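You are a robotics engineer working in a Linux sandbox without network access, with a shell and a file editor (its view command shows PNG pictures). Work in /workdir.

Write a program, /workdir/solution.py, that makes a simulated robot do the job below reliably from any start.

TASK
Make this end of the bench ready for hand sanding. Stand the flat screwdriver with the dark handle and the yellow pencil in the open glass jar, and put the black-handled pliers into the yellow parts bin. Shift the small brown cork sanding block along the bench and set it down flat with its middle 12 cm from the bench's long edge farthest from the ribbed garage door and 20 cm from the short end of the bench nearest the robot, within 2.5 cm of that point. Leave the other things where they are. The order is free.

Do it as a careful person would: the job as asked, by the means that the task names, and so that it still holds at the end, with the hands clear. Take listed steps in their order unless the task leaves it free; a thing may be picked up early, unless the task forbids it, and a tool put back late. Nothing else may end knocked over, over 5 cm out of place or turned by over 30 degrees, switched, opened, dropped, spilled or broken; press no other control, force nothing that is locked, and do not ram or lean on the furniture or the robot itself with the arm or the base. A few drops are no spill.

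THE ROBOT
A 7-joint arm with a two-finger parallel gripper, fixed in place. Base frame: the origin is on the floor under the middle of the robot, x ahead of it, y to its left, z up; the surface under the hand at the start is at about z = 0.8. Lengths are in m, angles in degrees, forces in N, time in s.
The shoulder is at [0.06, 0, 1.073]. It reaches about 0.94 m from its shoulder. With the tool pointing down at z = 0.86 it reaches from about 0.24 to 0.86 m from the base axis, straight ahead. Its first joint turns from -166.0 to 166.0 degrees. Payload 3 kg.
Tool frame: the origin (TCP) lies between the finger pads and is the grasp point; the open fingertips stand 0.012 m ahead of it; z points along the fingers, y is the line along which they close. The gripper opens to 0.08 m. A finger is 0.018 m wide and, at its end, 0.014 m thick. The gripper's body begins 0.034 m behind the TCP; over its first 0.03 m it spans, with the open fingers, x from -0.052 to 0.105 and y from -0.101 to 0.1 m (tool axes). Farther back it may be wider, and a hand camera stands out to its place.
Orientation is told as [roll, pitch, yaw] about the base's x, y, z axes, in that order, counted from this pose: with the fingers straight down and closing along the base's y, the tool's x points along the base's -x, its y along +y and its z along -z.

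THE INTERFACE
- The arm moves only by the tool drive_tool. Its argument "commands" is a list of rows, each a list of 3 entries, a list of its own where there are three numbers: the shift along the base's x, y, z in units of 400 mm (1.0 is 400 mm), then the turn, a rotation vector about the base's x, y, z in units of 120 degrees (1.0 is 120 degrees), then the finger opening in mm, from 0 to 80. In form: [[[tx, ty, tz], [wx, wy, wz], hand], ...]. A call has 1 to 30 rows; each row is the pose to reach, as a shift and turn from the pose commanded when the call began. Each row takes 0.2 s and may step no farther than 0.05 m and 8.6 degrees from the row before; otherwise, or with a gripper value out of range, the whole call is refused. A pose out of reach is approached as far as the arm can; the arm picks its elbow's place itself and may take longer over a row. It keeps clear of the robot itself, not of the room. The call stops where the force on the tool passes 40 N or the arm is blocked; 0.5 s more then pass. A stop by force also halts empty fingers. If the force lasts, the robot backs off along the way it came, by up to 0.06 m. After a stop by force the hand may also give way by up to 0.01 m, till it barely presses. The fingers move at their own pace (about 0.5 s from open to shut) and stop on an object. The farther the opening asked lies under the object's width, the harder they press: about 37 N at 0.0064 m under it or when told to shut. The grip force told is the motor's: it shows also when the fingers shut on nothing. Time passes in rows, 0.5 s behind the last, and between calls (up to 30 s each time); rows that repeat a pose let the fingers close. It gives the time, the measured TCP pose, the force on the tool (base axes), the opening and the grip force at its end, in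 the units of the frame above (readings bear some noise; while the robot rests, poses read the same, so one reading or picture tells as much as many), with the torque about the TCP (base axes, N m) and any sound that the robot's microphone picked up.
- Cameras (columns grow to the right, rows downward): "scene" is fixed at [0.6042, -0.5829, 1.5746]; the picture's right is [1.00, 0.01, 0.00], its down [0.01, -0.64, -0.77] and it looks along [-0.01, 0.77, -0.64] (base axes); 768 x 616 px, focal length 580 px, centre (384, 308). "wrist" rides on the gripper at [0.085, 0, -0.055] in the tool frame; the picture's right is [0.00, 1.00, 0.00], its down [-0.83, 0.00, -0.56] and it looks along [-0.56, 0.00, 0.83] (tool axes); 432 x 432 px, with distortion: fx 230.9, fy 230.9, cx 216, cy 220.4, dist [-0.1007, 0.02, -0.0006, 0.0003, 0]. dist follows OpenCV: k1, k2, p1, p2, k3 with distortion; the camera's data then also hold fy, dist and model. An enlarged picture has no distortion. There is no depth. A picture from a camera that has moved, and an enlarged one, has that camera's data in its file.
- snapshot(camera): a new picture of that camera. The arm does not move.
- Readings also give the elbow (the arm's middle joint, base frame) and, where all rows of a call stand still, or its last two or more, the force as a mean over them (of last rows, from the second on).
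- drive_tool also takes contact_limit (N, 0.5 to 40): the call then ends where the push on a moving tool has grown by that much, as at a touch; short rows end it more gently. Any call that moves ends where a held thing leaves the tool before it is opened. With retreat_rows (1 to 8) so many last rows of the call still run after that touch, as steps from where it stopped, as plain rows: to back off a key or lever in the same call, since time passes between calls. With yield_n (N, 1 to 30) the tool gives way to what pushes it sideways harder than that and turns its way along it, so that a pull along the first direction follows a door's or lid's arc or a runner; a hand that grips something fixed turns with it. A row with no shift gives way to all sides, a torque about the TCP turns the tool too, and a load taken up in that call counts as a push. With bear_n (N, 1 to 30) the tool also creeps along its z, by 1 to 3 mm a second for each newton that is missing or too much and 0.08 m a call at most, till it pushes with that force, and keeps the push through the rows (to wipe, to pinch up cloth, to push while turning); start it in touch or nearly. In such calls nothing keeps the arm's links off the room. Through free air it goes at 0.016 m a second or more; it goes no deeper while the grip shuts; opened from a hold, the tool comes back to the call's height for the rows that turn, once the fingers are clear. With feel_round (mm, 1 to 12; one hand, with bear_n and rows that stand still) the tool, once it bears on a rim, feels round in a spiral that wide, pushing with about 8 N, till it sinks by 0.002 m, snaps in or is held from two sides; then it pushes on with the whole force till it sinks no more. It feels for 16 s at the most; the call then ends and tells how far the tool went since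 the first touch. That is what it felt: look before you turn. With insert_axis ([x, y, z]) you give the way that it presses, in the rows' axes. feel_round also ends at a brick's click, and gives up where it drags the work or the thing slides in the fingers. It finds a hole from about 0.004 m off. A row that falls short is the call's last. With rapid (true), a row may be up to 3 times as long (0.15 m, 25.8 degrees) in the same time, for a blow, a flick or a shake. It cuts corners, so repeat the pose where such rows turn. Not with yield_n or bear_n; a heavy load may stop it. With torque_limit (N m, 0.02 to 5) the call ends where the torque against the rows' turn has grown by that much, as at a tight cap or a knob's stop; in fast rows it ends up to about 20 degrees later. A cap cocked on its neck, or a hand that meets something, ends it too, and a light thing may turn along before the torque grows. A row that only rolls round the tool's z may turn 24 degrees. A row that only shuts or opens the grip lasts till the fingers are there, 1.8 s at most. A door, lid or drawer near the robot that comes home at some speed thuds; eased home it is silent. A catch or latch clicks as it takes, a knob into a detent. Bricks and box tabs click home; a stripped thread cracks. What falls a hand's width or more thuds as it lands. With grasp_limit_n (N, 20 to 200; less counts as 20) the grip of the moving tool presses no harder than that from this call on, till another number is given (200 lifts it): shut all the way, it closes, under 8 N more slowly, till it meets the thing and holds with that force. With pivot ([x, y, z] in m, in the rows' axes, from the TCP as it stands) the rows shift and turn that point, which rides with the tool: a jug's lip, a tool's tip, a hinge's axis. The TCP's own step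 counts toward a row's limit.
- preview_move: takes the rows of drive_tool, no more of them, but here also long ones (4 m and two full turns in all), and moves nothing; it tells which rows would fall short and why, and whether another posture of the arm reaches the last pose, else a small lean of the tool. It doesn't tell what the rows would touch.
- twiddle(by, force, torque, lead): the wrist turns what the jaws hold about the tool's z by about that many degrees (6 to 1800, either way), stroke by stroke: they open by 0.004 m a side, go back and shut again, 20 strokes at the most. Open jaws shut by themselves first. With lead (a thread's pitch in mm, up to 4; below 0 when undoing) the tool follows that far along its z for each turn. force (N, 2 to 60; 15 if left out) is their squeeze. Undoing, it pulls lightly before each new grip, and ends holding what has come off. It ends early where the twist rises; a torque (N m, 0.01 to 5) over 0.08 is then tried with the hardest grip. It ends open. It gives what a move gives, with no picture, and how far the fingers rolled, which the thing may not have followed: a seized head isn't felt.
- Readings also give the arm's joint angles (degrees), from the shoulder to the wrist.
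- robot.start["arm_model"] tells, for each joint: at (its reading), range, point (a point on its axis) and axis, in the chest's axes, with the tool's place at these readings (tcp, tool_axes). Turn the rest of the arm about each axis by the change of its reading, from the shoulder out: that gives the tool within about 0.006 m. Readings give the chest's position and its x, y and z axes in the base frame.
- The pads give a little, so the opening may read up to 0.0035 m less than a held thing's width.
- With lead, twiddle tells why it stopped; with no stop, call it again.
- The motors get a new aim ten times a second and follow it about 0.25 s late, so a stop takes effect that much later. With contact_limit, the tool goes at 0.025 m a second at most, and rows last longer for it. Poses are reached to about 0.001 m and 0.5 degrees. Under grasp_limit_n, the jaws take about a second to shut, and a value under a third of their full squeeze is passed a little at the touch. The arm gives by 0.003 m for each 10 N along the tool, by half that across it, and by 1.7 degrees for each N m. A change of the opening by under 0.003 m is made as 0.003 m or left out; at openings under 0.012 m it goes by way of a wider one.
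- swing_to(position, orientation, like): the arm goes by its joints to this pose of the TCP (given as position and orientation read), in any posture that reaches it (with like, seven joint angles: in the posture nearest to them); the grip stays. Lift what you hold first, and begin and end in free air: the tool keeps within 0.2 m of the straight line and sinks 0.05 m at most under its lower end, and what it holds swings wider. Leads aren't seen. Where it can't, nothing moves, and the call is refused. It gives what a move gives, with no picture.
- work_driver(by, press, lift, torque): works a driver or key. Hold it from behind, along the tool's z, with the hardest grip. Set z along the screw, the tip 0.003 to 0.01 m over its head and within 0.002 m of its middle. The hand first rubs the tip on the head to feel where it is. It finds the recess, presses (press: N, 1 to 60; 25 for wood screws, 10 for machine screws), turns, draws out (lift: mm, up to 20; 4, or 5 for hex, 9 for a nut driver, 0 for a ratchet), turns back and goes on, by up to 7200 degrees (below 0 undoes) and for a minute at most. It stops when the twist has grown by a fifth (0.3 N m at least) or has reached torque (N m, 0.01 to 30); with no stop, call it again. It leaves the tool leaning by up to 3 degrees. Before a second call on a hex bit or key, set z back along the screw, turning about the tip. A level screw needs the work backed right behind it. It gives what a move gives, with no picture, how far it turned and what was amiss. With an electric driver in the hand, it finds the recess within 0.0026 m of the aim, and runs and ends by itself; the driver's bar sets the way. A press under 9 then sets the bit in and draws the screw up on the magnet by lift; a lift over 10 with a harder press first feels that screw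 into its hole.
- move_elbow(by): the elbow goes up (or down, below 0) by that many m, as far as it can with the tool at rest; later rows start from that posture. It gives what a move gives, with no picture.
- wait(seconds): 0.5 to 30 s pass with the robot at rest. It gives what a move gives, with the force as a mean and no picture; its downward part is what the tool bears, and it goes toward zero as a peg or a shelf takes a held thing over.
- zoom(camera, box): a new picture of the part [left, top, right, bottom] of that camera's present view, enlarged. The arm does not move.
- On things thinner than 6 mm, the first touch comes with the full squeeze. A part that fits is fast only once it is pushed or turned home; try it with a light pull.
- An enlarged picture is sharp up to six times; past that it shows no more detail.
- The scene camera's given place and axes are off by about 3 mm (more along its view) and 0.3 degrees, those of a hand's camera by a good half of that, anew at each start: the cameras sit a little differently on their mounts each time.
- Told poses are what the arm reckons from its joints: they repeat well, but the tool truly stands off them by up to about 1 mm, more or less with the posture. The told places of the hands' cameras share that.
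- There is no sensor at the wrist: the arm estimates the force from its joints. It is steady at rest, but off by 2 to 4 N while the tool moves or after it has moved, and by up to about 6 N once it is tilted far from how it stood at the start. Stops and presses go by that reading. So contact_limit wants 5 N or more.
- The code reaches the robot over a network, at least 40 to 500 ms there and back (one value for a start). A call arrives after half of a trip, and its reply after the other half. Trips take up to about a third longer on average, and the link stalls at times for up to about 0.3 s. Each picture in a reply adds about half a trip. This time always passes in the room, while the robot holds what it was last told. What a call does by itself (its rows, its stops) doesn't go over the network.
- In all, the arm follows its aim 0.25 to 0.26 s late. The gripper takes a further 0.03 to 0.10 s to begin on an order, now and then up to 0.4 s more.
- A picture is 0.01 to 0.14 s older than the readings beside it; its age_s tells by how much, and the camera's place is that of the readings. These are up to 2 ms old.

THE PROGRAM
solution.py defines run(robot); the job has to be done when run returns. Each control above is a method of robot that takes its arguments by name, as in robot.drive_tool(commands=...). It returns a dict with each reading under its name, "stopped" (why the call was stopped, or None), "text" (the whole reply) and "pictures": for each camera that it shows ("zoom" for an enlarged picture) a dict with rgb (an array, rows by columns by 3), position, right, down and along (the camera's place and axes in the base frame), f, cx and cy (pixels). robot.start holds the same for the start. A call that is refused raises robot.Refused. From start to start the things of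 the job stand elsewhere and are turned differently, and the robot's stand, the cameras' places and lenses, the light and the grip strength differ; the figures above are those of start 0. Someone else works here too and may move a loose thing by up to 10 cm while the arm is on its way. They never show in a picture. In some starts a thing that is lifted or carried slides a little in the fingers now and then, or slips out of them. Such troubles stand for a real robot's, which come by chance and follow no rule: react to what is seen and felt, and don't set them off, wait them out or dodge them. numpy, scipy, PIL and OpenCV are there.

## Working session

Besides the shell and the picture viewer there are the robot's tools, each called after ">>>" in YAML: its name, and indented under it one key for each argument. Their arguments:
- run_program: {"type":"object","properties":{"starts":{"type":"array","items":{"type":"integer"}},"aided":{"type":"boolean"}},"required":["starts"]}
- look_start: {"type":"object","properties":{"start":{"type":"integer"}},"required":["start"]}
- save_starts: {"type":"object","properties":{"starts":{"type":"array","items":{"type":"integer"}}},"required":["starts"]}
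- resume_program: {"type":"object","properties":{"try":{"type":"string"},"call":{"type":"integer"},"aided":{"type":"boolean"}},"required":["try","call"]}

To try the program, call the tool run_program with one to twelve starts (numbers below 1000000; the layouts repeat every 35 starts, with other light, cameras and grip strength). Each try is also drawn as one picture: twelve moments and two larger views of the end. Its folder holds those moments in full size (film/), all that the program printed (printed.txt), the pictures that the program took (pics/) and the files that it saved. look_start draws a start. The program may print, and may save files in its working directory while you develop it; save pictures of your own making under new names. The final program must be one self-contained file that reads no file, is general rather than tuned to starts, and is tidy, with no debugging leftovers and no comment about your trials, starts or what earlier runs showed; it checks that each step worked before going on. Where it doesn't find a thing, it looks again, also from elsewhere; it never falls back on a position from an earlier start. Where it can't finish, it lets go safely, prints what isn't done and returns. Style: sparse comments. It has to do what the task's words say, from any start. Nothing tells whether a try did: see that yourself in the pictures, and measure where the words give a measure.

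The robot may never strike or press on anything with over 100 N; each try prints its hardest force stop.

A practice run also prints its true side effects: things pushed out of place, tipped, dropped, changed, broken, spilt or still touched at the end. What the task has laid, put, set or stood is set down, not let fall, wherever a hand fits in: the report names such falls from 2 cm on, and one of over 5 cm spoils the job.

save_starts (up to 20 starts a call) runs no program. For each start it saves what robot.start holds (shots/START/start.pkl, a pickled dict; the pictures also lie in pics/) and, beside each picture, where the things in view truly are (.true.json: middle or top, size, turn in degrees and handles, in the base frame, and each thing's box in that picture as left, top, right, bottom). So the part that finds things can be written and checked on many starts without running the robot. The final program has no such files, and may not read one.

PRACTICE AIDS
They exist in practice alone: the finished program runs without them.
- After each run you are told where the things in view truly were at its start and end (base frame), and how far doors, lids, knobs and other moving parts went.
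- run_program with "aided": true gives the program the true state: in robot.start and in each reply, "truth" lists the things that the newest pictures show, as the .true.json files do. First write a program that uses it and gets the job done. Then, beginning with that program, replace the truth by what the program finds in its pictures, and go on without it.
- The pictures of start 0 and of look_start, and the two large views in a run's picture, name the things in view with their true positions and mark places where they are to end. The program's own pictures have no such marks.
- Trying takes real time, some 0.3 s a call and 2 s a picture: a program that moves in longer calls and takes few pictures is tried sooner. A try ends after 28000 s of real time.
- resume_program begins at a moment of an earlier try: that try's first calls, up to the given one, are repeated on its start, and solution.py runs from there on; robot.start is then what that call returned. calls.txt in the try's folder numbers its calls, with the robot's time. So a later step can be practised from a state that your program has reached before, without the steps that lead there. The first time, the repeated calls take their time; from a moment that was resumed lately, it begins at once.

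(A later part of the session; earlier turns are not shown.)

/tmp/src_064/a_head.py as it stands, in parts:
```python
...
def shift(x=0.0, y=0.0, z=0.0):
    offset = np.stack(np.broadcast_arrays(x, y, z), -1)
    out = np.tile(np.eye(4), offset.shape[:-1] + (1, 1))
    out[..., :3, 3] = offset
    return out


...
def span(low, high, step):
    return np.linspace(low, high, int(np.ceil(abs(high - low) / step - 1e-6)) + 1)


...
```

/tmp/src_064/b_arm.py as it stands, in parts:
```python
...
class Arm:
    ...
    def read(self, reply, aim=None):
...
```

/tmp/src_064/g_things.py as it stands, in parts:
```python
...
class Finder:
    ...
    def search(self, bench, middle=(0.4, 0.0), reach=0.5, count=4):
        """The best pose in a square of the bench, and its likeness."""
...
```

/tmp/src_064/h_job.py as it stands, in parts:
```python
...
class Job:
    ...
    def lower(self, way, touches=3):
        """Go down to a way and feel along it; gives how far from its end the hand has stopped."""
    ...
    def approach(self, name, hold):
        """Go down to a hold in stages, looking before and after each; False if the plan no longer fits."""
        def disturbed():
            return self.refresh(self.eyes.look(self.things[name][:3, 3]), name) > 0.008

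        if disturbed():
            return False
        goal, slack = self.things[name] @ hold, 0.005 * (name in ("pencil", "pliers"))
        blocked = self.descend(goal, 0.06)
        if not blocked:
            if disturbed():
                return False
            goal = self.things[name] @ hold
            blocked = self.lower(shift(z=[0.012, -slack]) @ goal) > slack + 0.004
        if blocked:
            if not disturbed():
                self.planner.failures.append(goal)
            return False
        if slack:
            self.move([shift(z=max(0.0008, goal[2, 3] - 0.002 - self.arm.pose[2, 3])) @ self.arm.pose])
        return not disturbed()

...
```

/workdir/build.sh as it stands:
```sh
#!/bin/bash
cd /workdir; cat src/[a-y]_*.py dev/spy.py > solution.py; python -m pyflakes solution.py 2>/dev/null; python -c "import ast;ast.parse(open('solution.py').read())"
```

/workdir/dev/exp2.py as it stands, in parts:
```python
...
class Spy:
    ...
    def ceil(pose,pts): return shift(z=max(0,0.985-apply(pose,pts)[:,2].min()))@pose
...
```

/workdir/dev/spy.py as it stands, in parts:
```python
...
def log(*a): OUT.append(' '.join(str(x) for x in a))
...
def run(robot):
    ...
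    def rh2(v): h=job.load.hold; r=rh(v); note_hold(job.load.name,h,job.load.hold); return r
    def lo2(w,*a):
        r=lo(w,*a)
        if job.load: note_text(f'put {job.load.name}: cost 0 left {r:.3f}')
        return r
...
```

View /workdir/v.png

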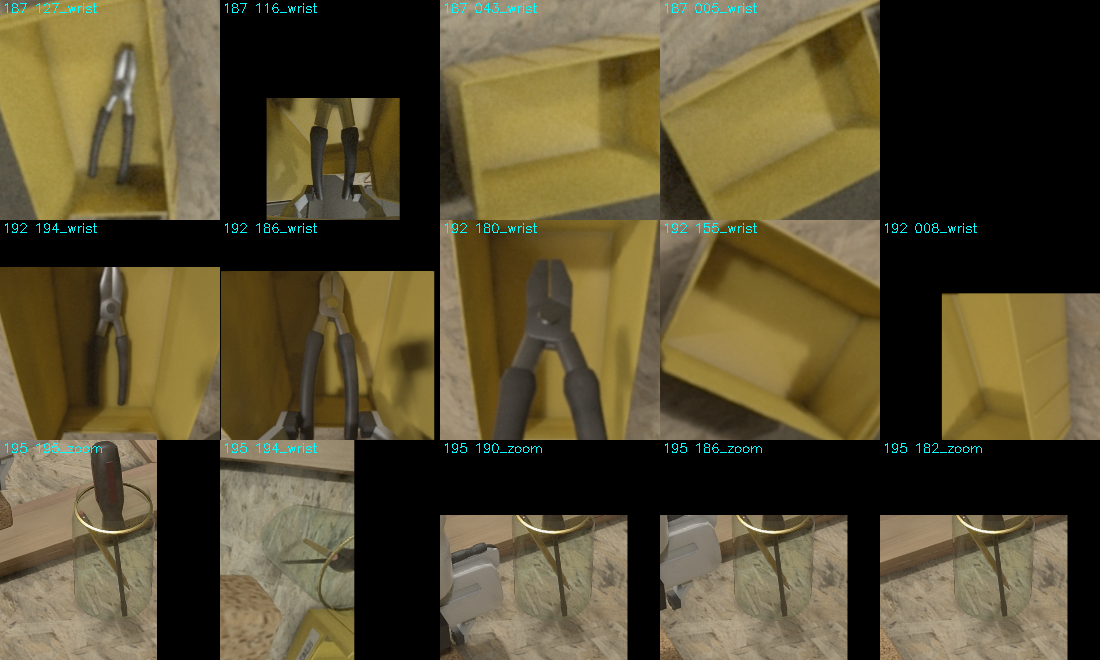

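```bash
cd /workdir/runs/064_start190 && grep -vn "drive_tool$\|snapshot$\|zoom$" calls.txt | cut -c1-220; cat printed.txt; ls film
```

```text
pliers: the pliers slipped out of the fingers
pliers: the pliers slipped out of the fingers
00_0s.png
01_14s.png
02_62s.png
03_83s.png
04_104s.png
05_126s.png
06_179s.png
07_218s.png
08_259s.png
09_326s.png
10_391s.png
11_446s.png
```

View /workdir/runs/064_start190/film.png

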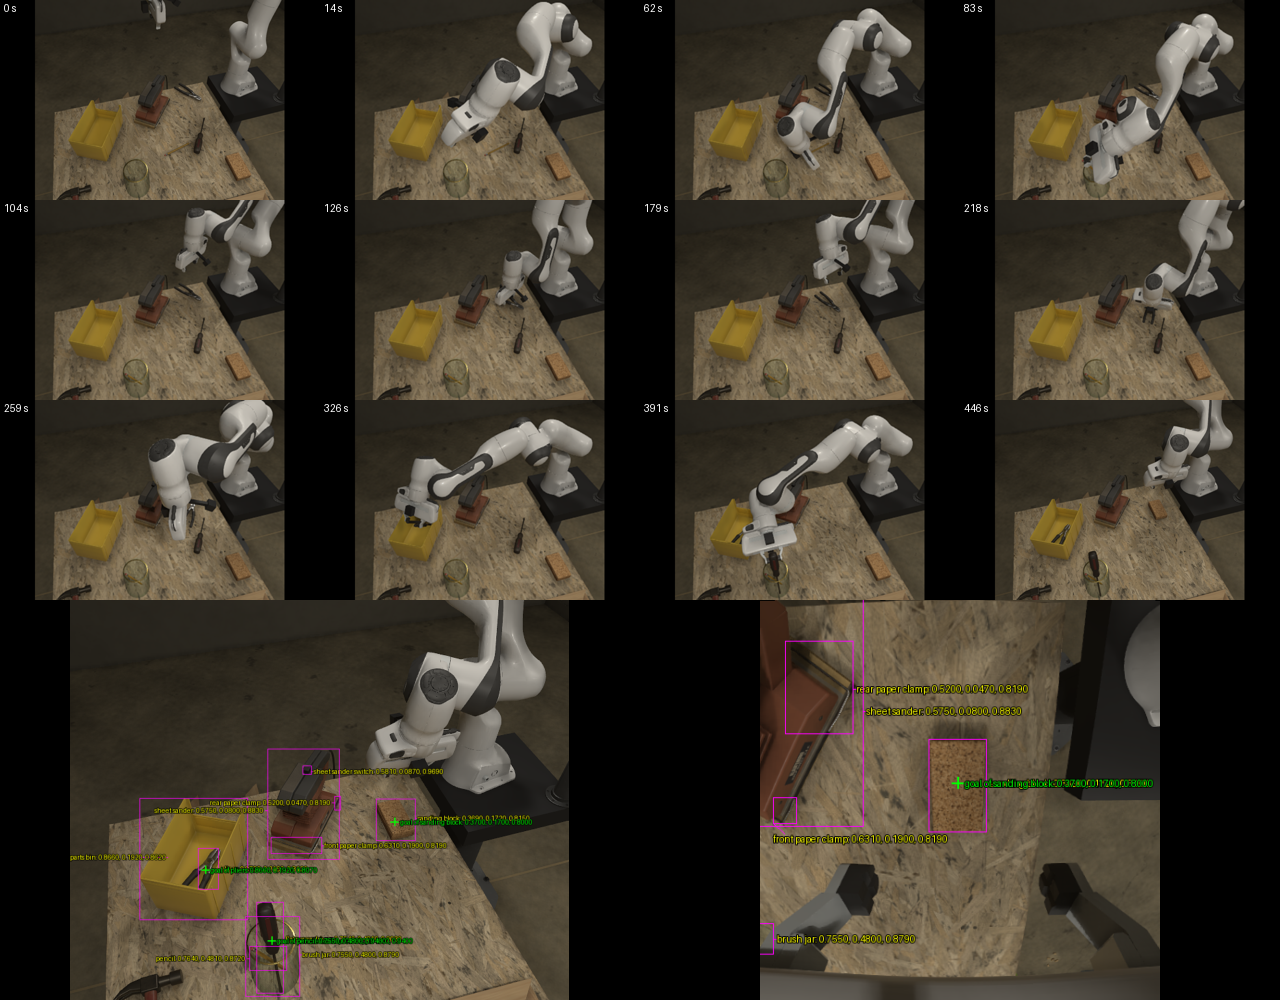

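```bash
cd /workdir && ./build.sh; awk '{print $1,$2,$4}' runs/064_start190/calls.txt | awk 'NR>1{printf "%s:%s(%.1f) ",$1,substr($3,1,1),$2-p} {p=$2}' | fold -w 220
```

```text
2:s(0.2) 3:d(4.7) 4:s(0.2) 5:z(0.1) 6:d(4.3) 7:s(0.1) 8:z(0.2) 9:d(4.0) 10:s(0.1) 11:z(0.2) 12:d(3.2) 13:s(0.1) 14:z(0.2) 15:d(29.8) 16:d(2.1) 17:s(0.1) 18:z(0.2) 19:d(5.8) 20:s(0.1) 21:z(0.2) 22:d(2.9) 23:d(2.6) 24:d(0.
9) 25:s(0.1) 26:z(0.2) 27:d(1.8) 28:d(1.3) 29:d(2.4) 30:s(0.1) 31:z(0.2) 32:d(4.8) 33:s(0.1) 34:z(0.2) 35:d(2.3) 36:d(6.6) 37:d(6.7) 38:d(1.6) 39:s(0.1) 40:z(0.2) 41:d(1.9) 42:d(1.2) 43:d(1.2) 44:s(0.2) 45:z(0.2) 46:d(8.
5) 47:s(0.1) 48:z(0.2) 49:d(6.0) 50:s(0.1) 51:z(0.2) 52:d(3.0) 53:d(2.2) 54:d(0.9) 55:s(0.1) 56:z(0.2) 57:d(3.5) 58:d(1.3) 59:d(3.8) 60:d(1.3) 61:d(1.4) 62:d(1.4) 63:d(1.3) 64:d(1.0) 65:d(6.7) 66:d(1.9) 67:s(0.1) 68:z(0.
2) 69:d(3.8) 70:s(0.1) 71:z(0.2) 72:d(3.2) 73:s(0.1) 74:z(0.2) 75:d(3.0) 76:s(0.1) 77:z(0.2) 78:d(27.0) 79:s(0.1) 80:z(0.2) 81:d(6.0) 82:s(0.1) 83:z(0.2) 84:d(3.0) 85:d(2.5) 86:d(0.8) 87:s(0.1) 88:z(0.2) 89:d(3.6) 90:d(1
.3) 91:d(2.8) 92:s(0.1) 93:z(0.2) 94:d(7.1) 95:d(0.9) 96:s(0.1) 97:z(0.2) 98:d(9.3) 99:d(3.4) 100:d(1.4) 101:d(1.6) 102:d(1.3) 103:d(2.2) 104:s(0.1) 105:z(0.2) 106:d(4.3) 107:s(0.1) 108:z(0.2) 109:d(5.8) 110:s(0.1) 111:z
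(0.2) 112:d(3.0) 113:d(2.5) 114:d(0.8) 115:s(0.2) 116:z(0.1) 117:d(3.2) 118:d(1.2) 119:d(1.3) 120:d(1.4) 121:d(1.2) 122:d(1.5) 123:d(4.3) 124:s(0.1) 125:z(0.2) 126:d(3.4) 127:s(0.1) 128:z(0.2) 129:d(3.4) 130:s(0.1) 131:z
(0.2) 132:d(3.6) 133:s(0.1) 134:z(0.2) 135:d(22.7) 136:s(0.1) 137:z(0.2) 138:d(5.8) 139:s(0.2) 140:z(0.1) 141:d(3.0) 142:d(2.4) 143:d(0.9) 144:s(0.1) 145:z(0.2) 146:d(3.1) 147:d(1.3) 148:d(3.4) 149:s(0.1) 150:z(0.2) 151:
d(4.7) 152:s(0.2) 153:z(0.1) 154:d(1.3) 155:d(1.1) 156:d(2.2) 157:d(1.9) 158:d(2.5) 159:d(1.5) 160:d(4.2) 161:s(0.1) 162:z(0.2) 163:d(1.1) 164:d(2.6) 165:d(1.4) 166:d(1.3) 167:d(1.4) 168:s(0.2) 169:z(0.2) 170:d(5.3) 171:
s(0.2) 172:z(0.1) 173:d(5.8) 174:s(0.1) 175:z(0.2) 176:d(2.9) 177:d(2.0) 178:s(0.2) 179:z(0.1) 180:d(2.7) 181:d(1.2) 182:d(2.5) 183:s(0.1) 184:z(0.2) 185:d(4.8) 186:s(0.1) 187:z(0.2) 188:d(2.3) 189:d(6.7) 190:d(6.6) 191:
d(3.6) 192:s(0.2) 193:z(0.2) 194:d(1.7) 195:d(1.3) 196:d(2.0) 197:s(0.2) 198:z(0.2) 199:s(0.3) 200:z(0.2) 201:d(5.3) 202:s(0.2) 203:z(0.2) 204:d(5.5) 205:s(0.1) 206:z(0.2) 207:d(2.9) 208:d(2.0) 209:s(0.2) 210:z(0.1) 211:
d(1.8) 212:d(1.3) 213:d(3.2) 214:d(1.3) 215:d(2.2) 216:s(0.1) 217:z(0.2) 218:d(3.7) 219:s(0.1) 220:z(0.2) 221:d(7.3) 222:d(3.2) 223:d(1.4) 224:d(1.6) 225:d(1.3) 226:d(2.2) 227:s(0.2) 228:z(0.1) 
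```

>>> run_program:
  starts: [190]
  aided: true

```text
start 190: the program ran to its end; ended at 359 s after 199 calls; force stops 1, the hardest at 40 N; side effects: none; picture: runs/065_start190/film.png
truly, at the start (base frame, m): flat screwdriver middle [0.414, 0.319, 0.813], turned -123.0 degrees; brush jar middle [0.755, 0.48, 0.879], turned -118.0 degrees; pencil middle [0.539, 0.359, 0.804], turned -77.0 degrees; pliers middle [0.373, 0.038, 0.808], turned 120.0 degrees; parts bin middle [0.872, 0.199, 0.862], turned -29.0 degrees; sanding block middle [0.327, 0.518, 0.815], turned -90.0 degrees; sheet sander switch middle [0.581, 0.087, 0.969], slid to 0.0 (shut 0.0, open 0.01); sheet sander middle [0.575, 0.08, 0.883], turned 52.0 degrees; rear paper clamp middle [0.52, 0.047, 0.819], turned to -0.0 degrees (shut 0.0, open 70.0)
truly, at the end (base frame, m): flat screwdriver middle [0.753, 0.481, 0.903], turned 87.0 degrees; brush jar middle [0.755, 0.48, 0.879], turned -118.0 degrees; pencil middle [0.764, 0.48, 0.872], turned -91.0 degrees; pliers middle [0.875, 0.211, 0.812], turned -143.0 degrees; parts bin middle [0.871, 0.198, 0.862], turned -29.0 degrees; sanding block middle [0.369, 0.172, 0.815], turned -90.0 degrees; sheet sander switch middle [0.581, 0.087, 0.969], slid to 0.0 (shut 0.0, open 0.01); rear paper clamp middle [0.52, 0.047, 0.819], turned to -0.0 degrees (shut 0.0, open 70.0); sheet sander middle [0.575, 0.08, 0.883], turned 52.0 degrees; front paper clamp middle [0.631, 0.19, 0.819], turned to -0.0 degrees (shut 0.0, open 70.0)
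truly, parts that move: sheet sander switch slides from 0 (shut) to 10 (open) mm: 0 at the start, 0 to 0 on the way, 0 at the end; rear paper clamp turns from 0 (shut) to 70 (open) degrees: -0 at the start, -0 to -0 on the way, -0 at the end; front paper clamp turns from 0 (shut) to 70 (open) degrees: -0 at the start, -0 to -0 on the way, -0 at the end
block: the block slipped out of the fingers
```

```bash
cd /workdir && grep -n "" runs/065_start190/log.txt | sed -n '/take pliers/,/confirm pliers/p' | cut -c1-230; grep -n "stopped" runs/065_start190/log.txt | grep -v "changed by as much" | cut -c1-260
```

```text
46:== take pliers cpu 20
47:46 drive 99.5 [0.374, 0.021, 0.992] q [24, -39, -22, 165, -17, 53, 75] F -0.3 op 0.0758   
48:   see pliers [0.366 0.033 0.808] 121 err [-7. -5.] [0.53]
49:49 drive 105.8 [0.374, 0.02, 0.873] q [25, -16, -26, 171, -17, 24, 73] F -0.7 op 0.0758   
50:   see pliers [0.366 0.034 0.808] 120 err [-7. -4.] [0.55]
51:52 drive 109.1 [0.374, 0.02, 0.824] q [31, -2, -29, 171, -5, 12, 66] F 0.0 op 0.0758   
52:53 drive 111.3 [0.374, 0.021, 0.812] q [33, 1, -28, 170, 6, 9, 59] F -1.5 op 0.0758  stopped in row 9: the force on the tool passed its limit at 40 N (the readings are from af 
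53:54 drive 112.2 [0.374, 0.02, 0.812] q [33, 1, -28, 170, 6, 9, 59] F -1.5 op 0.0758   
54:   see pliers [0.366 0.033 0.808] 121 err [-7. -5.] [0.47]
55:57 drive 115.9 [0.374, 0.021, 0.813] q [33, 1, -28, 170, 5, 9, 60] F -0.7 op 0.0522   
56:58 drive 117.2 [0.374, 0.021, 0.828] q [30, -4, -29, 171, -7, 12, 68] F -3.2 op 0.0522 pliers t1 inhand [15.  8.  5.]  
57:59 drive 121.0 [0.396, 0.098, 0.828] q [38, 1, -21, 165, 2, 14, 74] F -1.5 op 0.0518 pliers t2 inhand [14.  8.  6.]  
58:60 drive 122.3 [0.395, 0.098, 0.848] q [36, -4, -21, 165, -4, 18, 78] F -1.9 op 0.0518 pliers t2 inhand [14.  8.  6.]  
59:61 drive 124.9 [0.396, 0.098, 1.047] q [34, -36, -17, 155, -11, 60, 85] F -2.3 op 0.0515 pliers t6 inhand [12.  8.  7.]  
60:   hold pliers [15. -0.  6.] 0 -> [15. -0.  6.] 0
61:== lay cpu 26
62:64 drive 132.3 [0.414, 0.172, 1.047] q [60, -30, -33, 148, -18, 60, -1] F -2.4 op 0.0515 pliers t6 inhand [13.  8.  8.]  
63:65 drive 133.9 [0.417, 0.186, 1.047] q [64, -29, -35, 146, -19, 60, -17] F -3.5 op 0.0515 pliers t6 inhand [12.  8.  8.]  
64:   hold pliers [15. -0.  6.] 0 -> [13. -0.  2.] 1
65:68 drive 135.8 [0.415, 0.184, 1.045] q [64, -29, -35, 147, -19, 60, -17] F -3.1 op 0.0515 pliers t6 inhand [13.  8.  8.]  
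66:69 drive 145.1 [0.415, 0.184, 0.833] q [74, 8, -44, 155, 17, 20, -45] F -2.4 op 0.0515 pliers t6 inhand [12.  7.  8.]  
67:70 drive 148.4 [0.416, 0.184, 0.813] q [70, 13, -36, 154, 26, 17, -51] F -3.0 op 0.0515 pliers t1 inhand [12.  7.  5.] stopped in row 13: the force on the tool changed by as much as was asked; the commanded po 
68:71 drive 149.8 [0.416, 0.184, 0.813] q [70, 13, -37, 154, 26, 17, -51] F -3.0 op 0.0515 pliers t1 inhand [12.  7.  5.]  
69:   put pliers: cost 0 left 0.008
70:72 drive 151.4 [0.416, 0.184, 0.813] q [70, 13, -37, 154, 26, 17, -51] F -0.6 op 0.0755   
71:73 drive 152.7 [0.416, 0.183, 0.832] q [74, 8, -43, 155, 17, 20, -45] F -1.8 op 0.0755   
72:74 drive 154.9 [0.415, 0.183, 0.992] q [68, -25, -42, 151, -22, 51, -16] F -0.9 op 0.0755   
73:   see pliers [0.408 0.174 0.808] -120 err [ 5. -3.] [0.61]
74:== take pliers cpu 27
75:77 drive 159.8 [0.442, 0.23, 0.994] q [76, -6, -41, 134, -11, 65, -19] F 0.0 op 0.0755   
76:   see pliers [0.41  0.176 0.808] -120 err [ 7. -1.] [0.58]
77:80 drive 165.9 [0.443, 0.229, 0.874] q [75, 12, -42, 138, 1, 46, -28] F 1.0 op 0.0755   
78:   see pliers [0.409 0.174 0.808] -120 err [ 6. -3.] [0.57]
79:83 drive 169.2 [0.443, 0.23, 0.827] q [71, 20, -37, 138, 8, 40, -32] F 0.5 op 0.0755   
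80:84 drive 171.8 [0.443, 0.229, 0.814] q [70, 22, -35, 138, 10, 38, -33] F 0.0 op 0.0755  stopped in row 9: the force on the tool changed by as much as was asked; the commanded pos 
81:85 drive 172.6 [0.443, 0.229, 0.814] q [70, 22, -35, 138, 10, 38, -33] F -0.7 op 0.0755   
82:   see pliers [0.411 0.177 0.808] -120 err [ 8. -0.] [0.43]
83:88 drive 176.2 [0.442, 0.23, 0.815] q [70, 21, -35, 138, 9, 38, -33] F -0.2 op 0.0544   
84:89 drive 177.5 [0.443, 0.229, 0.833] q [71, 18, -37, 138, 7, 40, -31] F -3.5 op 0.0544 pliers t1 inhand [61.  8. 24.]  
85:90 drive 180.9 [0.443, 0.23, 1.097] q [75, -14, -38, 124, -14, 81, -18] F -3.4 op 0.0541 pliers t7 inhand [58.  8. 32.]  
86:   hold pliers [62.  0. 24.] 15 -> [59.  2. 31.] 20
87:== put_in cpu 32
88:93 drive 185.9 [0.874, 0.206, 1.103] q [34, 48, -38, 59, 44, 56, -37] F -2.5 op 0.0541 pliers t50 inhand [58.  8. 33.]  
89:   see bin [0.871 0.2   0.8  ] -119 err [-1.  1.] [0.7]
90:   hold pliers [59.  2. 31.] 20 -> [59.  2. 31.] 20
91:96 drive 188.7 [0.874, 0.207, 0.971] q [35, 54, -34, 68, 50, 43, -44] F -0.5 op 0.0541 pliers t50 inhand [58.  8. 32.]  
92:97 drive 190.7 [0.874, 0.207, 0.946] q [34, 55, -32, 68, 51, 40, -45] F -1.9 op 0.0541 pliers t50 inhand [57.  8. 32.]  
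93:98 drive 195.9 [0.894, 0.219, 0.919] q [31, 63, -31, 58, 50, 42, -41] F -1.5 op 0.0541 pliers t44 inhand [60.  8. 26.] stopped in row 23: the force on the tool changed by as much as was asked; the commanded po 
94:99 drive 197.3 [0.894, 0.22, 0.92] q [32, 62, -31, 58, 50, 41, -42] F -1.8 op 0.0541 pliers t44 inhand [59.  7. 26.]  
95:   put pliers: cost 0 left 0.007
96:   see bin [0.87 0.2  0.8 ] -119 err [-2.  1.] [0.77]
97:   hold pliers [59.  2. 31.] 20 -> [59.  2. 31.] 20
98:102 drive 198.7 [0.894, 0.22, 0.92] q [32, 62, -31, 59, 50, 41, -42] F -0.9 op 0.0541 pliers t44 inhand [60.  8. 26.]  
99:103 drive 201.4 [0.893, 0.22, 0.915] q [32, 60, -28, 64, 54, 33, -48] F 0.7 op 0.0659 pliers t1 inhand [75.  5. 74.]  
100:104 drive 202.8 [0.893, 0.22, 0.915] q [32, 60, -28, 64, 54, 33, -48] F 0.7 op 0.0659   
101:105 drive 204.1 [0.893, 0.22, 0.932] q [32, 59, -28, 64, 53, 34, -47] F -1.3 op 0.0659   
102:106 drive 205.5 [0.893, 0.22, 0.998] q [33, 54, -30, 64, 49, 39, -43] F 0.3 op 0.0659   
103:== confirm pliers cpu 32
52:53 drive 111.3 [0.374, 0.021, 0.812] q [33, 1, -28, 170, 6, 9, 59] F -1.5 op 0.0758  stopped in row 9: the force on the tool passed its limit at 40 N (the readings are from af 
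151:157 drive 288.4 [0.382, 0.416, 0.999] q [85, 8, -31, 119, -4, 66, -34] F -0.8 op 0.0045 block t0 inhand [-75.  15. 171.] stopped in row 5: the held thing left the tool; the commanded pose is now the measured one 
```

```bash
cd /workdir && cat > solution.py <<'EOF'
import numpy as np
def run(robot):
    def show(o): print({k:o.get(k) for k in ('position','orientation','wrist_force','joint angles')},(o.get('stopped') or '')[:200])
    show(robot.start); print(robot.start['arm_model']['range'])
    for k in range(4):
        show(robot.drive_tool(commands=[[[0,0,-0.002/0.4],[0,0,0],76]],contact_limit=6))
    for k in range(7):
        o=robot.drive_tool(commands=[[[0,0,-0.001/0.4],[0,0,0],76]],contact_limit=6); show(o)
        if o['stopped']: break
    show(robot.drive_tool(commands=[[[0,0,0.012/0.4],[0,0,0],76]]*3))
    for step in (0.002,0.001):
        o=robot.drive_tool(commands=[[[0,0,-step*(k+1)/0.4],[0,0,0],76] for k in range(round(0.017/step))],contact_limit=6); show(o)
        show(robot.drive_tool(commands=[[[0,0,0.012/0.4],[0,0,0],76]]*3))
EOF
```

```text
(no output)
```

>>> resume_program:
  try: "065_start190"
  call: 52

```text
start 190: the program ran to its end; ended at 126 s after 14 calls; force stops 2, the hardest at 40 N; side effects: none; picture: runs/066_start190/film.png
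truly, at the start (base frame, m): flat screwdriver middle [0.414, 0.319, 0.813], turned -123.0 degrees; brush jar middle [0.755, 0.48, 0.879], turned -118.0 degrees; pencil middle [0.539, 0.359, 0.804], turned -77.0 degrees; pliers middle [0.373, 0.038, 0.808], turned 120.0 degrees; parts bin middle [0.872, 0.199, 0.862], turned -29.0 degrees; sanding block middle [0.327, 0.518, 0.815], turned -90.0 degrees; sheet sander switch middle [0.581, 0.087, 0.969], slid to 0.0 (shut 0.0, open 0.01); sheet sander middle [0.575, 0.08, 0.883], turned 52.0 degrees; rear paper clamp middle [0.52, 0.047, 0.819], turned to -0.0 degrees (shut 0.0, open 70.0)
truly, at the end (base frame, m): flat screwdriver middle [0.414, 0.319, 0.813], turned -123.0 degrees; brush jar middle [0.755, 0.48, 0.879], turned -118.0 degrees; pencil middle [0.764, 0.481, 0.872], turned -91.0 degrees; pliers middle [0.373, 0.038, 0.808], turned 120.0 degrees; parts bin middle [0.872, 0.199, 0.862], turned -29.0 degrees; sanding block middle [0.327, 0.518, 0.815], turned -90.0 degrees; rear paper clamp middle [0.52, 0.047, 0.819], turned to -0.0 degrees (shut 0.0, open 70.0); sheet sander middle [0.575, 0.08, 0.883], turned 52.0 degrees; sheet sander switch middle [0.581, 0.087, 0.969], slid to 0.0 (shut 0.0, open 0.01); front paper clamp middle [0.631, 0.19, 0.819], turned to -0.0 degrees (shut 0.0, open 70.0)
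truly, parts that move: sheet sander switch slides from 0 (shut) to 10 (open) mm: 0 at the start, 0 to 0 on the way, 0 at the end; rear paper clamp turns from 0 (shut) to 70 (open) degrees: -0 at the start, -0 to -0 on the way, -0 at the end; front paper clamp turns from 0 (shut) to 70 (open) degrees: -0 at the start, -0 to -0 on the way, -0 at the end
ngles': [31.7, -1.2, -28.7, 170.6, -1.9, 10.5, 64.4]} 
{'position': [0.3744, 0.0203, 0.819], 'orientation': [0.0, 0.2, -59.5], 'wrist_force': [0.0, 0.9, 0.5], 'joint angles': [32.0, -0.7, -28.6, 170.5, -0.7, 10.2, 63.6]} 
{'position': [0.3743, 0.0205, 0.8169], 'orientation': [0.0, 0.2, -59.5], 'wrist_force': [-0.5, 0.2, -0.2], 'joint angles': [32.3, -0.1, -28.4, 170.5, 1.0, 9.7, 62.3]} 
{'position': [0.3745, 0.0205, 0.8162], 'orientation': [0.0, 0.2, -59.5], 'wrist_force': [-1.3, 0.6, 0.0], 'joint angles': [32.5, 0.2, -28.3, 170.4, 2.0, 9.4, 61.7]} 
{'position': [0.3745, 0.0204, 0.8151], 'orientation': [0.0, 0.2, -59.5], 'wrist_force': [-0.7, 0.3, 1.2], 'joint angles': [32.6, 0.6, -28.1, 170.4, 3.0, 9.2, 61.0]} 
{'position': [0.3746, 0.0204, 0.8141], 'orientation': [0.0, 0.2, -59.5], 'wrist_force': [0.1, -0.4, 0.5], 'joint angles': [32.7, 0.9, -27.9, 170.3, 4.0, 9.0, 60.3]} 
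{'position': [0.3743, 0.0205, 0.8131], 'orientation': [0.0, 0.2, -59.5], 'wrist_force': [0.7, -1.0, 0.0], 'joint angles': [32.7, 1.2, -27.7, 170.3, 5.0, 8.8, 59.7]} 
{'position': [0.3743, 0.0203, 0.8123], 'orientation': [0.0, 0.2, -59.5], 'wrist_force': [2.0, -0.4, 1.3], 'joint angles': [32.7, 1.5, -27.5, 170.2, 5.8, 8.6, 59.1]} stopped in row 1: the force on the tool passed its limit at 40 N (the readings are from after the stop); the commanded pose is now the measured one
{'position': [0.3744, 0.0208, 0.824], 'orientation': [0.0, 0.2, -59.5], 'wrist_force': [1.2, 0.7, -0.6], 'joint angles': [31.6, -2.2, -29.3, 170.7, -4.5, 11.4, 66.2]} 
{'position': [0.3749, 0.0201, 0.8121], 'orientation': [0.0, 0.2, -59.5], 'wrist_force': [0.9, 0.1, 0.0], 'joint angles': [33.4, 1.5, -28.1, 170.2, 5.9, 8.6, 58.9]} stopped in row 8: the force on the tool changed by as much as was asked; the commanded pose now lies on the row's line, as far along as the tool got
{'position': [0.3738, 0.0204, 0.8243], 'orientation': [0.0, 0.2, -59.5], 'wrist_force': [-0.1, 0.7, -0.9], 'joint angles': [32.1, -2.4, -30.0, 170.8, -5.0, 11.4, 66.5]} 
{'position': [0.3744, 0.02, 0.8123], 'orientation': [0.0, 0.2, -59.5], 'wrist_force': [-0.1, -0.5, 0.5], 'joint angles': [34.0, 1.5, -28.7, 170.2, 5.9, 8.7, 58.9]} stopped in row 14: the force on the tool passed its limit at 40 N (the readings are from after the stop); the commanded pose is now the measured one
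{'position': [0.3745, 0.0203, 0.824], 'orientation': [0.0, 0.2, -59.5], 'wrist_force': [0.3, -0.4, -1.7], 'joint angles': [32.7, -2.3, -30.7, 170.7, -4.8, 11.4, 66.3]}
```

```bash
cd /workdir && cat > solution.py <<'EOF'
import numpy as np,re
def run(robot):
    z=robot.start['position'][2]
    def go(to,step,**k):
        nonlocal z
        n=int(np.ceil(abs(to-z)/step-1e-6)); o=robot.drive_tool(commands=[[[0,0,(to-z)*(i+1)/n/0.4],[0,0,0],76] for i in range(n)],**k); z=o['position'][2]; return o
    for step in (0.002,0.001,0.0004):
        out=[]
        for k in range(10):
            go(0.8155+0.00037*k*(step>.0005)+.00004*k,0.005); o=go(0.808,step,contact_limit=6); m=re.search(r'at (\d+) N',o['stopped'] or '')
            out.append((z,m and m.group(1)))
        print(step,out)
EOF
```

```text
(no output)
```

>>> resume_program:
  try: "065_start190"
  call: 52

```text
start 190: the program ran to its end; ended at 203 s after 60 calls; force stops 3, the hardest at 53 N; side effects: none; picture: runs/067_start190/film.png
truly, at the start (base frame, m): flat screwdriver middle [0.414, 0.319, 0.813], turned -123.0 degrees; brush jar middle [0.755, 0.48, 0.879], turned -118.0 degrees; pencil middle [0.539, 0.359, 0.804], turned -77.0 degrees; pliers middle [0.373, 0.038, 0.808], turned 120.0 degrees; parts bin middle [0.872, 0.199, 0.862], turned -29.0 degrees; sanding block middle [0.327, 0.518, 0.815], turned -90.0 degrees; sheet sander switch middle [0.581, 0.087, 0.969], slid to 0.0 (shut 0.0, open 0.01); sheet sander middle [0.575, 0.08, 0.883], turned 52.0 degrees; rear paper clamp middle [0.52, 0.047, 0.819], turned to -0.0 degrees (shut 0.0, open 70.0)
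truly, at the end (base frame, m): flat screwdriver middle [0.414, 0.319, 0.813], turned -123.0 degrees; brush jar middle [0.755, 0.48, 0.879], turned -118.0 degrees; pencil middle [0.764, 0.481, 0.872], turned -91.0 degrees; pliers middle [0.373, 0.038, 0.808], turned 120.0 degrees; parts bin middle [0.872, 0.199, 0.862], turned -29.0 degrees; sanding block middle [0.327, 0.518, 0.815], turned -90.0 degrees; rear paper clamp middle [0.52, 0.047, 0.819], turned to -0.0 degrees (shut 0.0, open 70.0); sheet sander middle [0.575, 0.08, 0.883], turned 52.0 degrees; sheet sander switch middle [0.581, 0.087, 0.969], slid to 0.0 (shut 0.0, open 0.01); front paper clamp middle [0.631, 0.19, 0.819], turned to -0.0 degrees (shut 0.0, open 70.0)
truly, parts that move: sheet sander switch slides from 0 (shut) to 10 (open) mm: 0 at the start, 0 to 0 on the way, 0 at the end; rear paper clamp turns from 0 (shut) to 70 (open) degrees: -0 at the start, -0 to -0 on the way, -0 at the end; front paper clamp turns from 0 (shut) to 70 (open) degrees: -0 at the start, -0 to -0 on the way, -0 at the end
0.002 [(0.8123, None), (0.8122, None), (0.8122, None), (0.8123, None), (0.8122, None), (0.8123, None), (0.8125, None), (0.8123, '53'), (0.8122, None), (0.8122, None)]
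0.001 [(0.8123, None), (0.8123, None), (0.8121, None), (0.8121, None), (0.8122, None), (0.8122, None), (0.8123, '40'), (0.8123, None), (0.8121, '40'), (0.8123, None)]
0.0004 [(0.8123, None), (0.8121, None), (0.8123, None), (0.8122, None), (0.8122, None), (0.8122, None), (0.8121, None), (0.8123, None), (0.8122, None), (0.8122, None)]
```

```bash
cd /workdir && python - <<'EOF'
p='src/h_job.py'; s=open(p).read()
old="""            blocked = self.lower(shift(z=[0.012, -slack]) @ goal) > slack + 0.004
"""
new="""            heights = np.r_[0.012, span(0.002, -slack, 0.0004)]  # the fingertips meet the hard bench slowly
            blocked = self.lower(shift(z=heights) @ goal, touches=1) > slack + 0.004
"""
assert old in s; open(p,'w').write(s.replace(old,new))
EOF
cat > dev/t_touch.py <<'EOF'
import re,glob,sys,numpy as np
Z=[]
for f in sorted(glob.glob('/workdir/runs/0[3-6]*/log.txt')):
    L=open(f).read().split('\n'); cur=None
    for i,l in enumerate(L):
        if l.startswith('=='): cur=l
        m=re.match(r'\d+ drive \S+ \[(\S+), (\S+), (\S+)\].*op (\S+) +stopped in row (\d+): the force',l)
        if m and cur and re.match('== take (pencil|pliers)',cur) and float(m[3])<.83 and float(m[4])>.02: Z.append(int(m[5]))
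print(np.unique(Z,return_counts=True))
EOF
python dev/t_touch.py; ./build.sh
```

```text
(array([2, 3, 4, 5, 7, 8, 9]), array([  3,   9,   1,   1,   1,  10, 184]))
```

>>> run_program:
  starts: [190,191,198]
  aided: true

```text
start 190: the program crashed; ended at 50 s after 21 calls; force stops 0; side effects: none; picture: runs/068_start190/film.png
truly, at the start (base frame, m): flat screwdriver middle [0.414, 0.319, 0.813], turned -123.0 degrees; brush jar middle [0.755, 0.48, 0.879], turned -118.0 degrees; pencil middle [0.539, 0.359, 0.804], turned -77.0 degrees; pliers middle [0.373, 0.038, 0.808], turned 120.0 degrees; parts bin middle [0.872, 0.199, 0.862], turned -29.0 degrees; sanding block middle [0.327, 0.518, 0.815], turned -90.0 degrees; sheet sander switch middle [0.581, 0.087, 0.969], slid to 0.0 (shut 0.0, open 0.01); sheet sander middle [0.575, 0.08, 0.883], turned 52.0 degrees; rear paper clamp middle [0.52, 0.047, 0.819], turned to -0.0 degrees (shut 0.0, open 70.0)
truly, at the end (base frame, m): flat screwdriver middle [0.414, 0.319, 0.813], turned -123.0 degrees; brush jar middle [0.755, 0.48, 0.879], turned -118.0 degrees; pencil middle [0.539, 0.359, 0.804], turned -77.0 degrees; pliers middle [0.373, 0.038, 0.808], turned 120.0 degrees; parts bin middle [0.872, 0.199, 0.862], turned -29.0 degrees; sanding block middle [0.327, 0.518, 0.815], turned -90.0 degrees; sheet sander middle [0.575, 0.08, 0.883], turned 52.0 degrees; long mitred rail middle [0.563, 0.665, 0.819], turned -2.0 degrees; sheet sander switch middle [0.581, 0.087, 0.969], slid to 0.0 (shut 0.0, open 0.01); claw hammer middle [1.004, 0.587, 0.813], turned -90.0 degrees
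truly, parts that move: sheet sander switch slides from 0 (shut) to 10 (open) mm: 0 at the start, 0 to 0 on the way, 0 at the end; rear paper clamp turns from 0 (shut) to 70 (open) degrees: -0 at the start, -0 to -0 on the way, -0 at the end; front paper clamp turns from 0 (shut) to 70 (open) degrees: -0 at the start, -0 to -0 on the way, -0 at the end
Traceback (most recent call last):
  File "solution.py", line 2088, in run
    try: job.run()
         ~~~~~~~^^
  File "solution.py", line 1972, in run
    self.attempt(name)
    ~~~~~~~~~~~~^^^^^^
  File "solution.py", line 1950, in attempt
    self.stow(name)
    ~~~~~~~~~^^^^^^
  File "solution.py", line 1926, in stow
    places = self.take(name, lambda: self.planner.for_tool(name, self.goal, may_move))
  File "solution.py", line 2034, in g
    def g(*a): log('==',m,*[x for x in a if isinstance(x,str)],f'cpu {time.process_time()-t0:.0f}'); return f(*a)
                                                                                                            ~^^^^
  File "solution.py", line 1772, in take
    if self.approach(name, hold):
       ~~~~~~~~~~~~~^^^^^^^^^^^^
  File "solution.py", line 1813, in approach
    blocked = self.lower(shift(z=heights) @ goal, touches=1) > slack + 0.004
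              ~~~~~~~~~~^^^^^^^^^^^^^^^^^^^^^^^^^^^^^^^^^^^^
TypeError: run.<locals>.lo2() got an unexpected keyword argument 'touches'

start 191: the program crashed; ended at 50 s after 21 calls; force stops 0; side effects: none; picture: runs/068_start191/film.png
truly, at the start (base frame, m): flat screwdriver middle [0.376, -0.208, 0.813], turned -168.0 degrees; brush jar middle [0.718, -0.3, 0.879], turned -115.0 degrees; pencil middle [0.494, -0.269, 0.804], turned -122.0 degrees; pliers middle [0.157, -0.394, 0.808], turned 29.0 degrees; parts bin middle [0.723, -0.597, 0.862], turned 34.0 degrees; sanding block middle [0.488, -0.085, 0.815], turned -135.0 degrees; bench top top [1.174, 0.226, 0.8], turned -135.0 degrees; sheet sander switch middle [0.331, -0.49, 0.969], slid to 0.0 (shut 0.0, open 0.01)
truly, at the end (base frame, m): flat screwdriver middle [0.376, -0.208, 0.813], turned -168.0 degrees; brush jar middle [0.718, -0.3, 0.879], turned -115.0 degrees; pencil middle [0.494, -0.269, 0.804], turned -122.0 degrees; parts bin middle [0.723, -0.597, 0.862], turned 34.0 degrees; sanding block middle [0.488, -0.085, 0.815], turned -135.0 degrees; front paper clamp middle [0.439, -0.453, 0.819], turned to -0.0 degrees (shut 0.0, open 70.0); sheet sander middle [0.322, -0.492, 0.883], turned 7.0 degrees; sheet sander switch middle [0.331, -0.49, 0.969], slid to 0.0 (shut 0.0, open 0.01); long mitred rail middle [0.727, -0.069, 0.819], turned -47.0 degrees
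truly, parts that move: sheet sander switch slides from 0 (shut) to 10 (open) mm: 0 at the start, 0 to 0 on the way, 0 at the end; rear paper clamp turns from 0 (shut) to 70 (open) degrees: -0 at the start, -0 to -0 on the way, -0 at the end; front paper clamp turns from 0 (shut) to 70 (open) degrees: -0 at the start, -0 to -0 on the way, -0 at the end
Traceback (most recent call last):
  File "solution.py", line 2088, in run
    try: job.run()
         ~~~~~~~^^
  File "solution.py", line 1972, in run
    self.attempt(name)
    ~~~~~~~~~~~~^^^^^^
  File "solution.py", line 1950, in attempt
    self.stow(name)
    ~~~~~~~~~^^^^^^
  File "solution.py", line 1926, in stow
    places = self.take(name, lambda: self.planner.for_tool(name, self.goal, may_move))
  File "solution.py", line 2034, in g
    def g(*a): log('==',m,*[x for x in a if isinstance(x,str)],f'cpu {time.process_time()-t0:.0f}'); return f(*a)
                                                                                                            ~^^^^
  File "solution.py", line 1772, in take
    if self.approach(name, hold):
       ~~~~~~~~~~~~~^^^^^^^^^^^^
  File "solution.py", line 1813, in approach
    blocked = self.lower(shift(z=heights) @ goal, touches=1) > slack + 0.004
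              ~~~~~~~~~~^^^^^^^^^^^^^^^^^^^^^^^^^^^^^^^^^^^^
TypeError: run.<locals>.lo2() got an unexpected keyword argument 'touches'

start 198: the program crashed; ended at 44 s after 20 calls; force stops 0; side effects: none; picture: runs/068_start198/film.png
truly, at the start (base frame, m): flat screwdriver middle [0.381, 0.414, 0.813], turned -33.0 degrees; brush jar middle [0.16, 0.569, 0.879], turned 7.0 degrees; pencil middle [0.341, 0.539, 0.804], turned 13.0 degrees; pliers middle [0.641, 0.322, 0.808], turned 147.0 degrees; parts bin middle [0.281, 0.758, 0.862], turned -68.0 degrees; sanding block middle [0.352, 0.296, 0.815], turned 0.0 degrees; bench top top [-0.49, 0.67, 0.8], turned 0.0 degrees
truly, at the end (base frame, m): flat screwdriver middle [0.381, 0.414, 0.813], turned -33.0 degrees; brush jar middle [0.16, 0.569, 0.879], turned 7.0 degrees; pencil middle [0.341, 0.539, 0.804], turned 13.0 degrees; pliers middle [0.641, 0.322, 0.808], turned 147.0 degrees; parts bin middle [0.281, 0.758, 0.862], turned -68.0 degrees; sanding block middle [0.352, 0.296, 0.815], turned 0.0 degrees; bench top top [-0.49, 0.67, 0.8], turned 0.0 degrees; front paper clamp middle [0.51, 0.631, 0.819], turned to -0.0 degrees (shut 0.0, open 70.0); sheet sander middle [0.62, 0.575, 0.883], turned 142.0 degrees; sheet sander switch middle [0.613, 0.581, 0.969], slid to 0.0 (shut 0.0, open 0.01); long mitred rail middle [0.035, 0.563, 0.819], turned 88.0 degrees; rear paper clamp middle [0.653, 0.52, 0.819], turned to -0.0 degrees (shut 0.0, open 70.0)
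truly, parts that move: sheet sander switch slides from 0 (shut) to 10 (open) mm: 0 at the start, 0 to 0 on the way, 0 at the end; front paper clamp turns from 0 (shut) to 70 (open) degrees: -0 at the start, -0 to -0 on the way, -0 at the end; rear paper clamp turns from 0 (shut) to 70 (open) degrees: -0 at the start, -0 to -0 on the way, -0 at the end
Traceback (most recent call last):
  File "solution.py", line 2088, in run
    try: job.run()
         ~~~~~~~^^
  File "solution.py", line 1972, in run
    self.attempt(name)
    ~~~~~~~~~~~~^^^^^^
  File "solution.py", line 1950, in attempt
    self.stow(name)
    ~~~~~~~~~^^^^^^
  File "solution.py", line 1926, in stow
    places = self.take(name, lambda: self.planner.for_tool(name, self.goal, may_move))
  File "solution.py", line 2034, in g
    def g(*a): log('==',m,*[x for x in a if isinstance(x,str)],f'cpu {time.process_time()-t0:.0f}'); return f(*a)
                                                                                                            ~^^^^
  File "solution.py", line 1772, in take
    if self.approach(name, hold):
       ~~~~~~~~~~~~~^^^^^^^^^^^^
  File "solution.py", line 1813, in approach
    blocked = self.lower(shift(z=heights) @ goal, touches=1) > slack + 0.004
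              ~~~~~~~~~~^^^^^^^^^^^^^^^^^^^^^^^^^^^^^^^^^^^^
TypeError: run.<locals>.lo2() got an unexpected keyword argument 'touches'
```

```bash
cd /workdir && sed -i 's/def lo2(w,\*a):/def lo2(w,*a,**k):/; s/r=lo(w,\*a)$/r=lo(w,*a,**k)/' dev/spy.py && grep -n "lo2\|r=lo" dev/spy.py && ./build.sh
```

```text
61:    def lo2(w,*a,**k):
62:        r=lo(w,*a,**k)
65:    job.recheck_hold,job.lower=rh2,lo2
```

>>> run_program:
  starts: [190,191,198]
  aided: true

```text
start 190: the program ran to its end; ended at 314 s after 167 calls; force stops 0; side effects: none; picture: runs/069_start190/film.png
truly, at the start (base frame, m): flat screwdriver middle [0.414, 0.319, 0.813], turned -123.0 degrees; brush jar middle [0.755, 0.48, 0.879], turned -118.0 degrees; pencil middle [0.539, 0.359, 0.804], turned -77.0 degrees; pliers middle [0.373, 0.038, 0.808], turned 120.0 degrees; parts bin middle [0.872, 0.199, 0.862], turned -29.0 degrees; sanding block middle [0.327, 0.518, 0.815], turned -90.0 degrees; sheet sander switch middle [0.581, 0.087, 0.969], slid to 0.0 (shut 0.0, open 0.01); sheet sander middle [0.575, 0.08, 0.883], turned 52.0 degrees; rear paper clamp middle [0.52, 0.047, 0.819], turned to -0.0 degrees (shut 0.0, open 70.0)
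truly, at the end (base frame, m): flat screwdriver middle [0.754, 0.481, 0.903], turned 91.0 degrees; brush jar middle [0.755, 0.48, 0.879], turned -118.0 degrees; pencil middle [0.764, 0.48, 0.872], turned -84.0 degrees; pliers middle [0.875, 0.222, 0.812], turned -135.0 degrees; parts bin middle [0.871, 0.198, 0.862], turned -29.0 degrees; sanding block middle [0.369, 0.172, 0.815], turned -90.0 degrees; sheet sander switch middle [0.581, 0.087, 0.969], slid to 0.0 (shut 0.0, open 0.01); rear paper clamp middle [0.52, 0.047, 0.819], turned to -0.0 degrees (shut 0.0, open 70.0); sheet sander middle [0.575, 0.08, 0.883], turned 52.0 degrees; front paper clamp middle [0.631, 0.19, 0.819], turned to -0.0 degrees (shut 0.0, open 70.0)
truly, parts that move: sheet sander switch slides from 0 (shut) to 10 (open) mm: 0 at the start, 0 to 0 on the way, 0 at the end; rear paper clamp turns from 0 (shut) to 70 (open) degrees: -0 at the start, -0 to -0 on the way, -0 at the end; front paper clamp turns from 0 (shut) to 70 (open) degrees: -0 at the start, -0 to -0 on the way, -0 at the end

start 191: the program ran to its end; ended at 365 s after 194 calls; force stops 0; side effects: none; picture: runs/069_start191/film.png
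truly, at the start (base frame, m): flat screwdriver middle [0.376, -0.208, 0.813], turned -168.0 degrees; brush jar middle [0.718, -0.3, 0.879], turned -115.0 degrees; pencil middle [0.494, -0.269, 0.804], turned -122.0 degrees; pliers middle [0.157, -0.394, 0.808], turned 29.0 degrees; parts bin middle [0.723, -0.597, 0.862], turned 34.0 degrees; sanding block middle [0.488, -0.085, 0.815], turned -135.0 degrees; bench top top [1.174, 0.226, 0.8], turned -135.0 degrees; sheet sander switch middle [0.331, -0.49, 0.969], slid to 0.0 (shut 0.0, open 0.01)
truly, at the end (base frame, m): flat screwdriver middle [0.718, -0.301, 0.904], turned -110.0 degrees; brush jar middle [0.718, -0.3, 0.879], turned -115.0 degrees; pencil middle [0.727, -0.301, 0.872], turned -67.0 degrees; pliers middle [0.733, -0.589, 0.812], turned 137.0 degrees; parts bin middle [0.723, -0.597, 0.862], turned 34.0 degrees; sanding block middle [0.241, -0.28, 0.815], turned 45.0 degrees; sheet sander switch middle [0.331, -0.49, 0.969], slid to 0.0 (shut 0.0, open 0.01); rear paper clamp middle [0.259, -0.475, 0.819], turned to -0.0 degrees (shut 0.0, open 70.0); sheet sander middle [0.322, -0.492, 0.883], turned 7.0 degrees; front paper clamp middle [0.439, -0.453, 0.819], turned to -0.0 degrees (shut 0.0, open 70.0)
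truly, parts that move: sheet sander switch slides from 0 (shut) to 10 (open) mm: 0 at the start, 0 to 0 on the way, 0 at the end; rear paper clamp turns from 0 (shut) to 70 (open) degrees: -0 at the start, -0 to -0 on the way, -0 at the end; front paper clamp turns from 0 (shut) to 70 (open) degrees: -0 at the start, -0 to -0 on the way, -0 at the end

start 198: the program ran to its end; ended at 339 s after 178 calls; force stops 0; side effects: none; picture: runs/069_start198/film.png
truly, at the start (base frame, m): flat screwdriver middle [0.381, 0.414, 0.813], turned -33.0 degrees; brush jar middle [0.16, 0.569, 0.879], turned 7.0 degrees; pencil middle [0.341, 0.539, 0.804], turned 13.0 degrees; pliers middle [0.641, 0.322, 0.808], turned 147.0 degrees; parts bin middle [0.281, 0.758, 0.862], turned -68.0 degrees; sanding block middle [0.352, 0.296, 0.815], turned 0.0 degrees; bench top top [-0.49, 0.67, 0.8], turned 0.0 degrees
truly, at the end (base frame, m): flat screwdriver middle [0.16, 0.571, 0.904], turned 24.0 degrees; brush jar middle [0.16, 0.569, 0.879], turned 7.0 degrees; pencil middle [0.158, 0.562, 0.871], turned 162.0 degrees; pliers middle [0.281, 0.763, 0.812], turned -158.0 degrees; parts bin middle [0.28, 0.758, 0.862], turned -68.0 degrees; sanding block middle [0.53, 0.372, 0.815], turned -180.0 degrees; bench top top [-0.49, 0.67, 0.8], turned 0.0 degrees; sheet sander switch middle [0.613, 0.581, 0.969], slid to 0.0 (shut 0.0, open 0.01); rear paper clamp middle [0.653, 0.52, 0.819], turned to -0.0 degrees (shut 0.0, open 70.0); sheet sander middle [0.62, 0.575, 0.883], turned 142.0 degrees; front paper clamp middle [0.51, 0.631, 0.819], turned to -0.0 degrees (shut 0.0, open 70.0)
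truly, parts that move: sheet sander switch slides from 0 (shut) to 10 (open) mm: 0 at the start, 0 to 0 on the way, 0 at the end; front paper clamp turns from 0 (shut) to 70 (open) degrees: -0 at the start, -0 to -0 on the way, -0 at the end; rear paper clamp turns from 0 (shut) to 70 (open) degrees: -0 at the start, -0 to -0 on the way, -0 at the end
```

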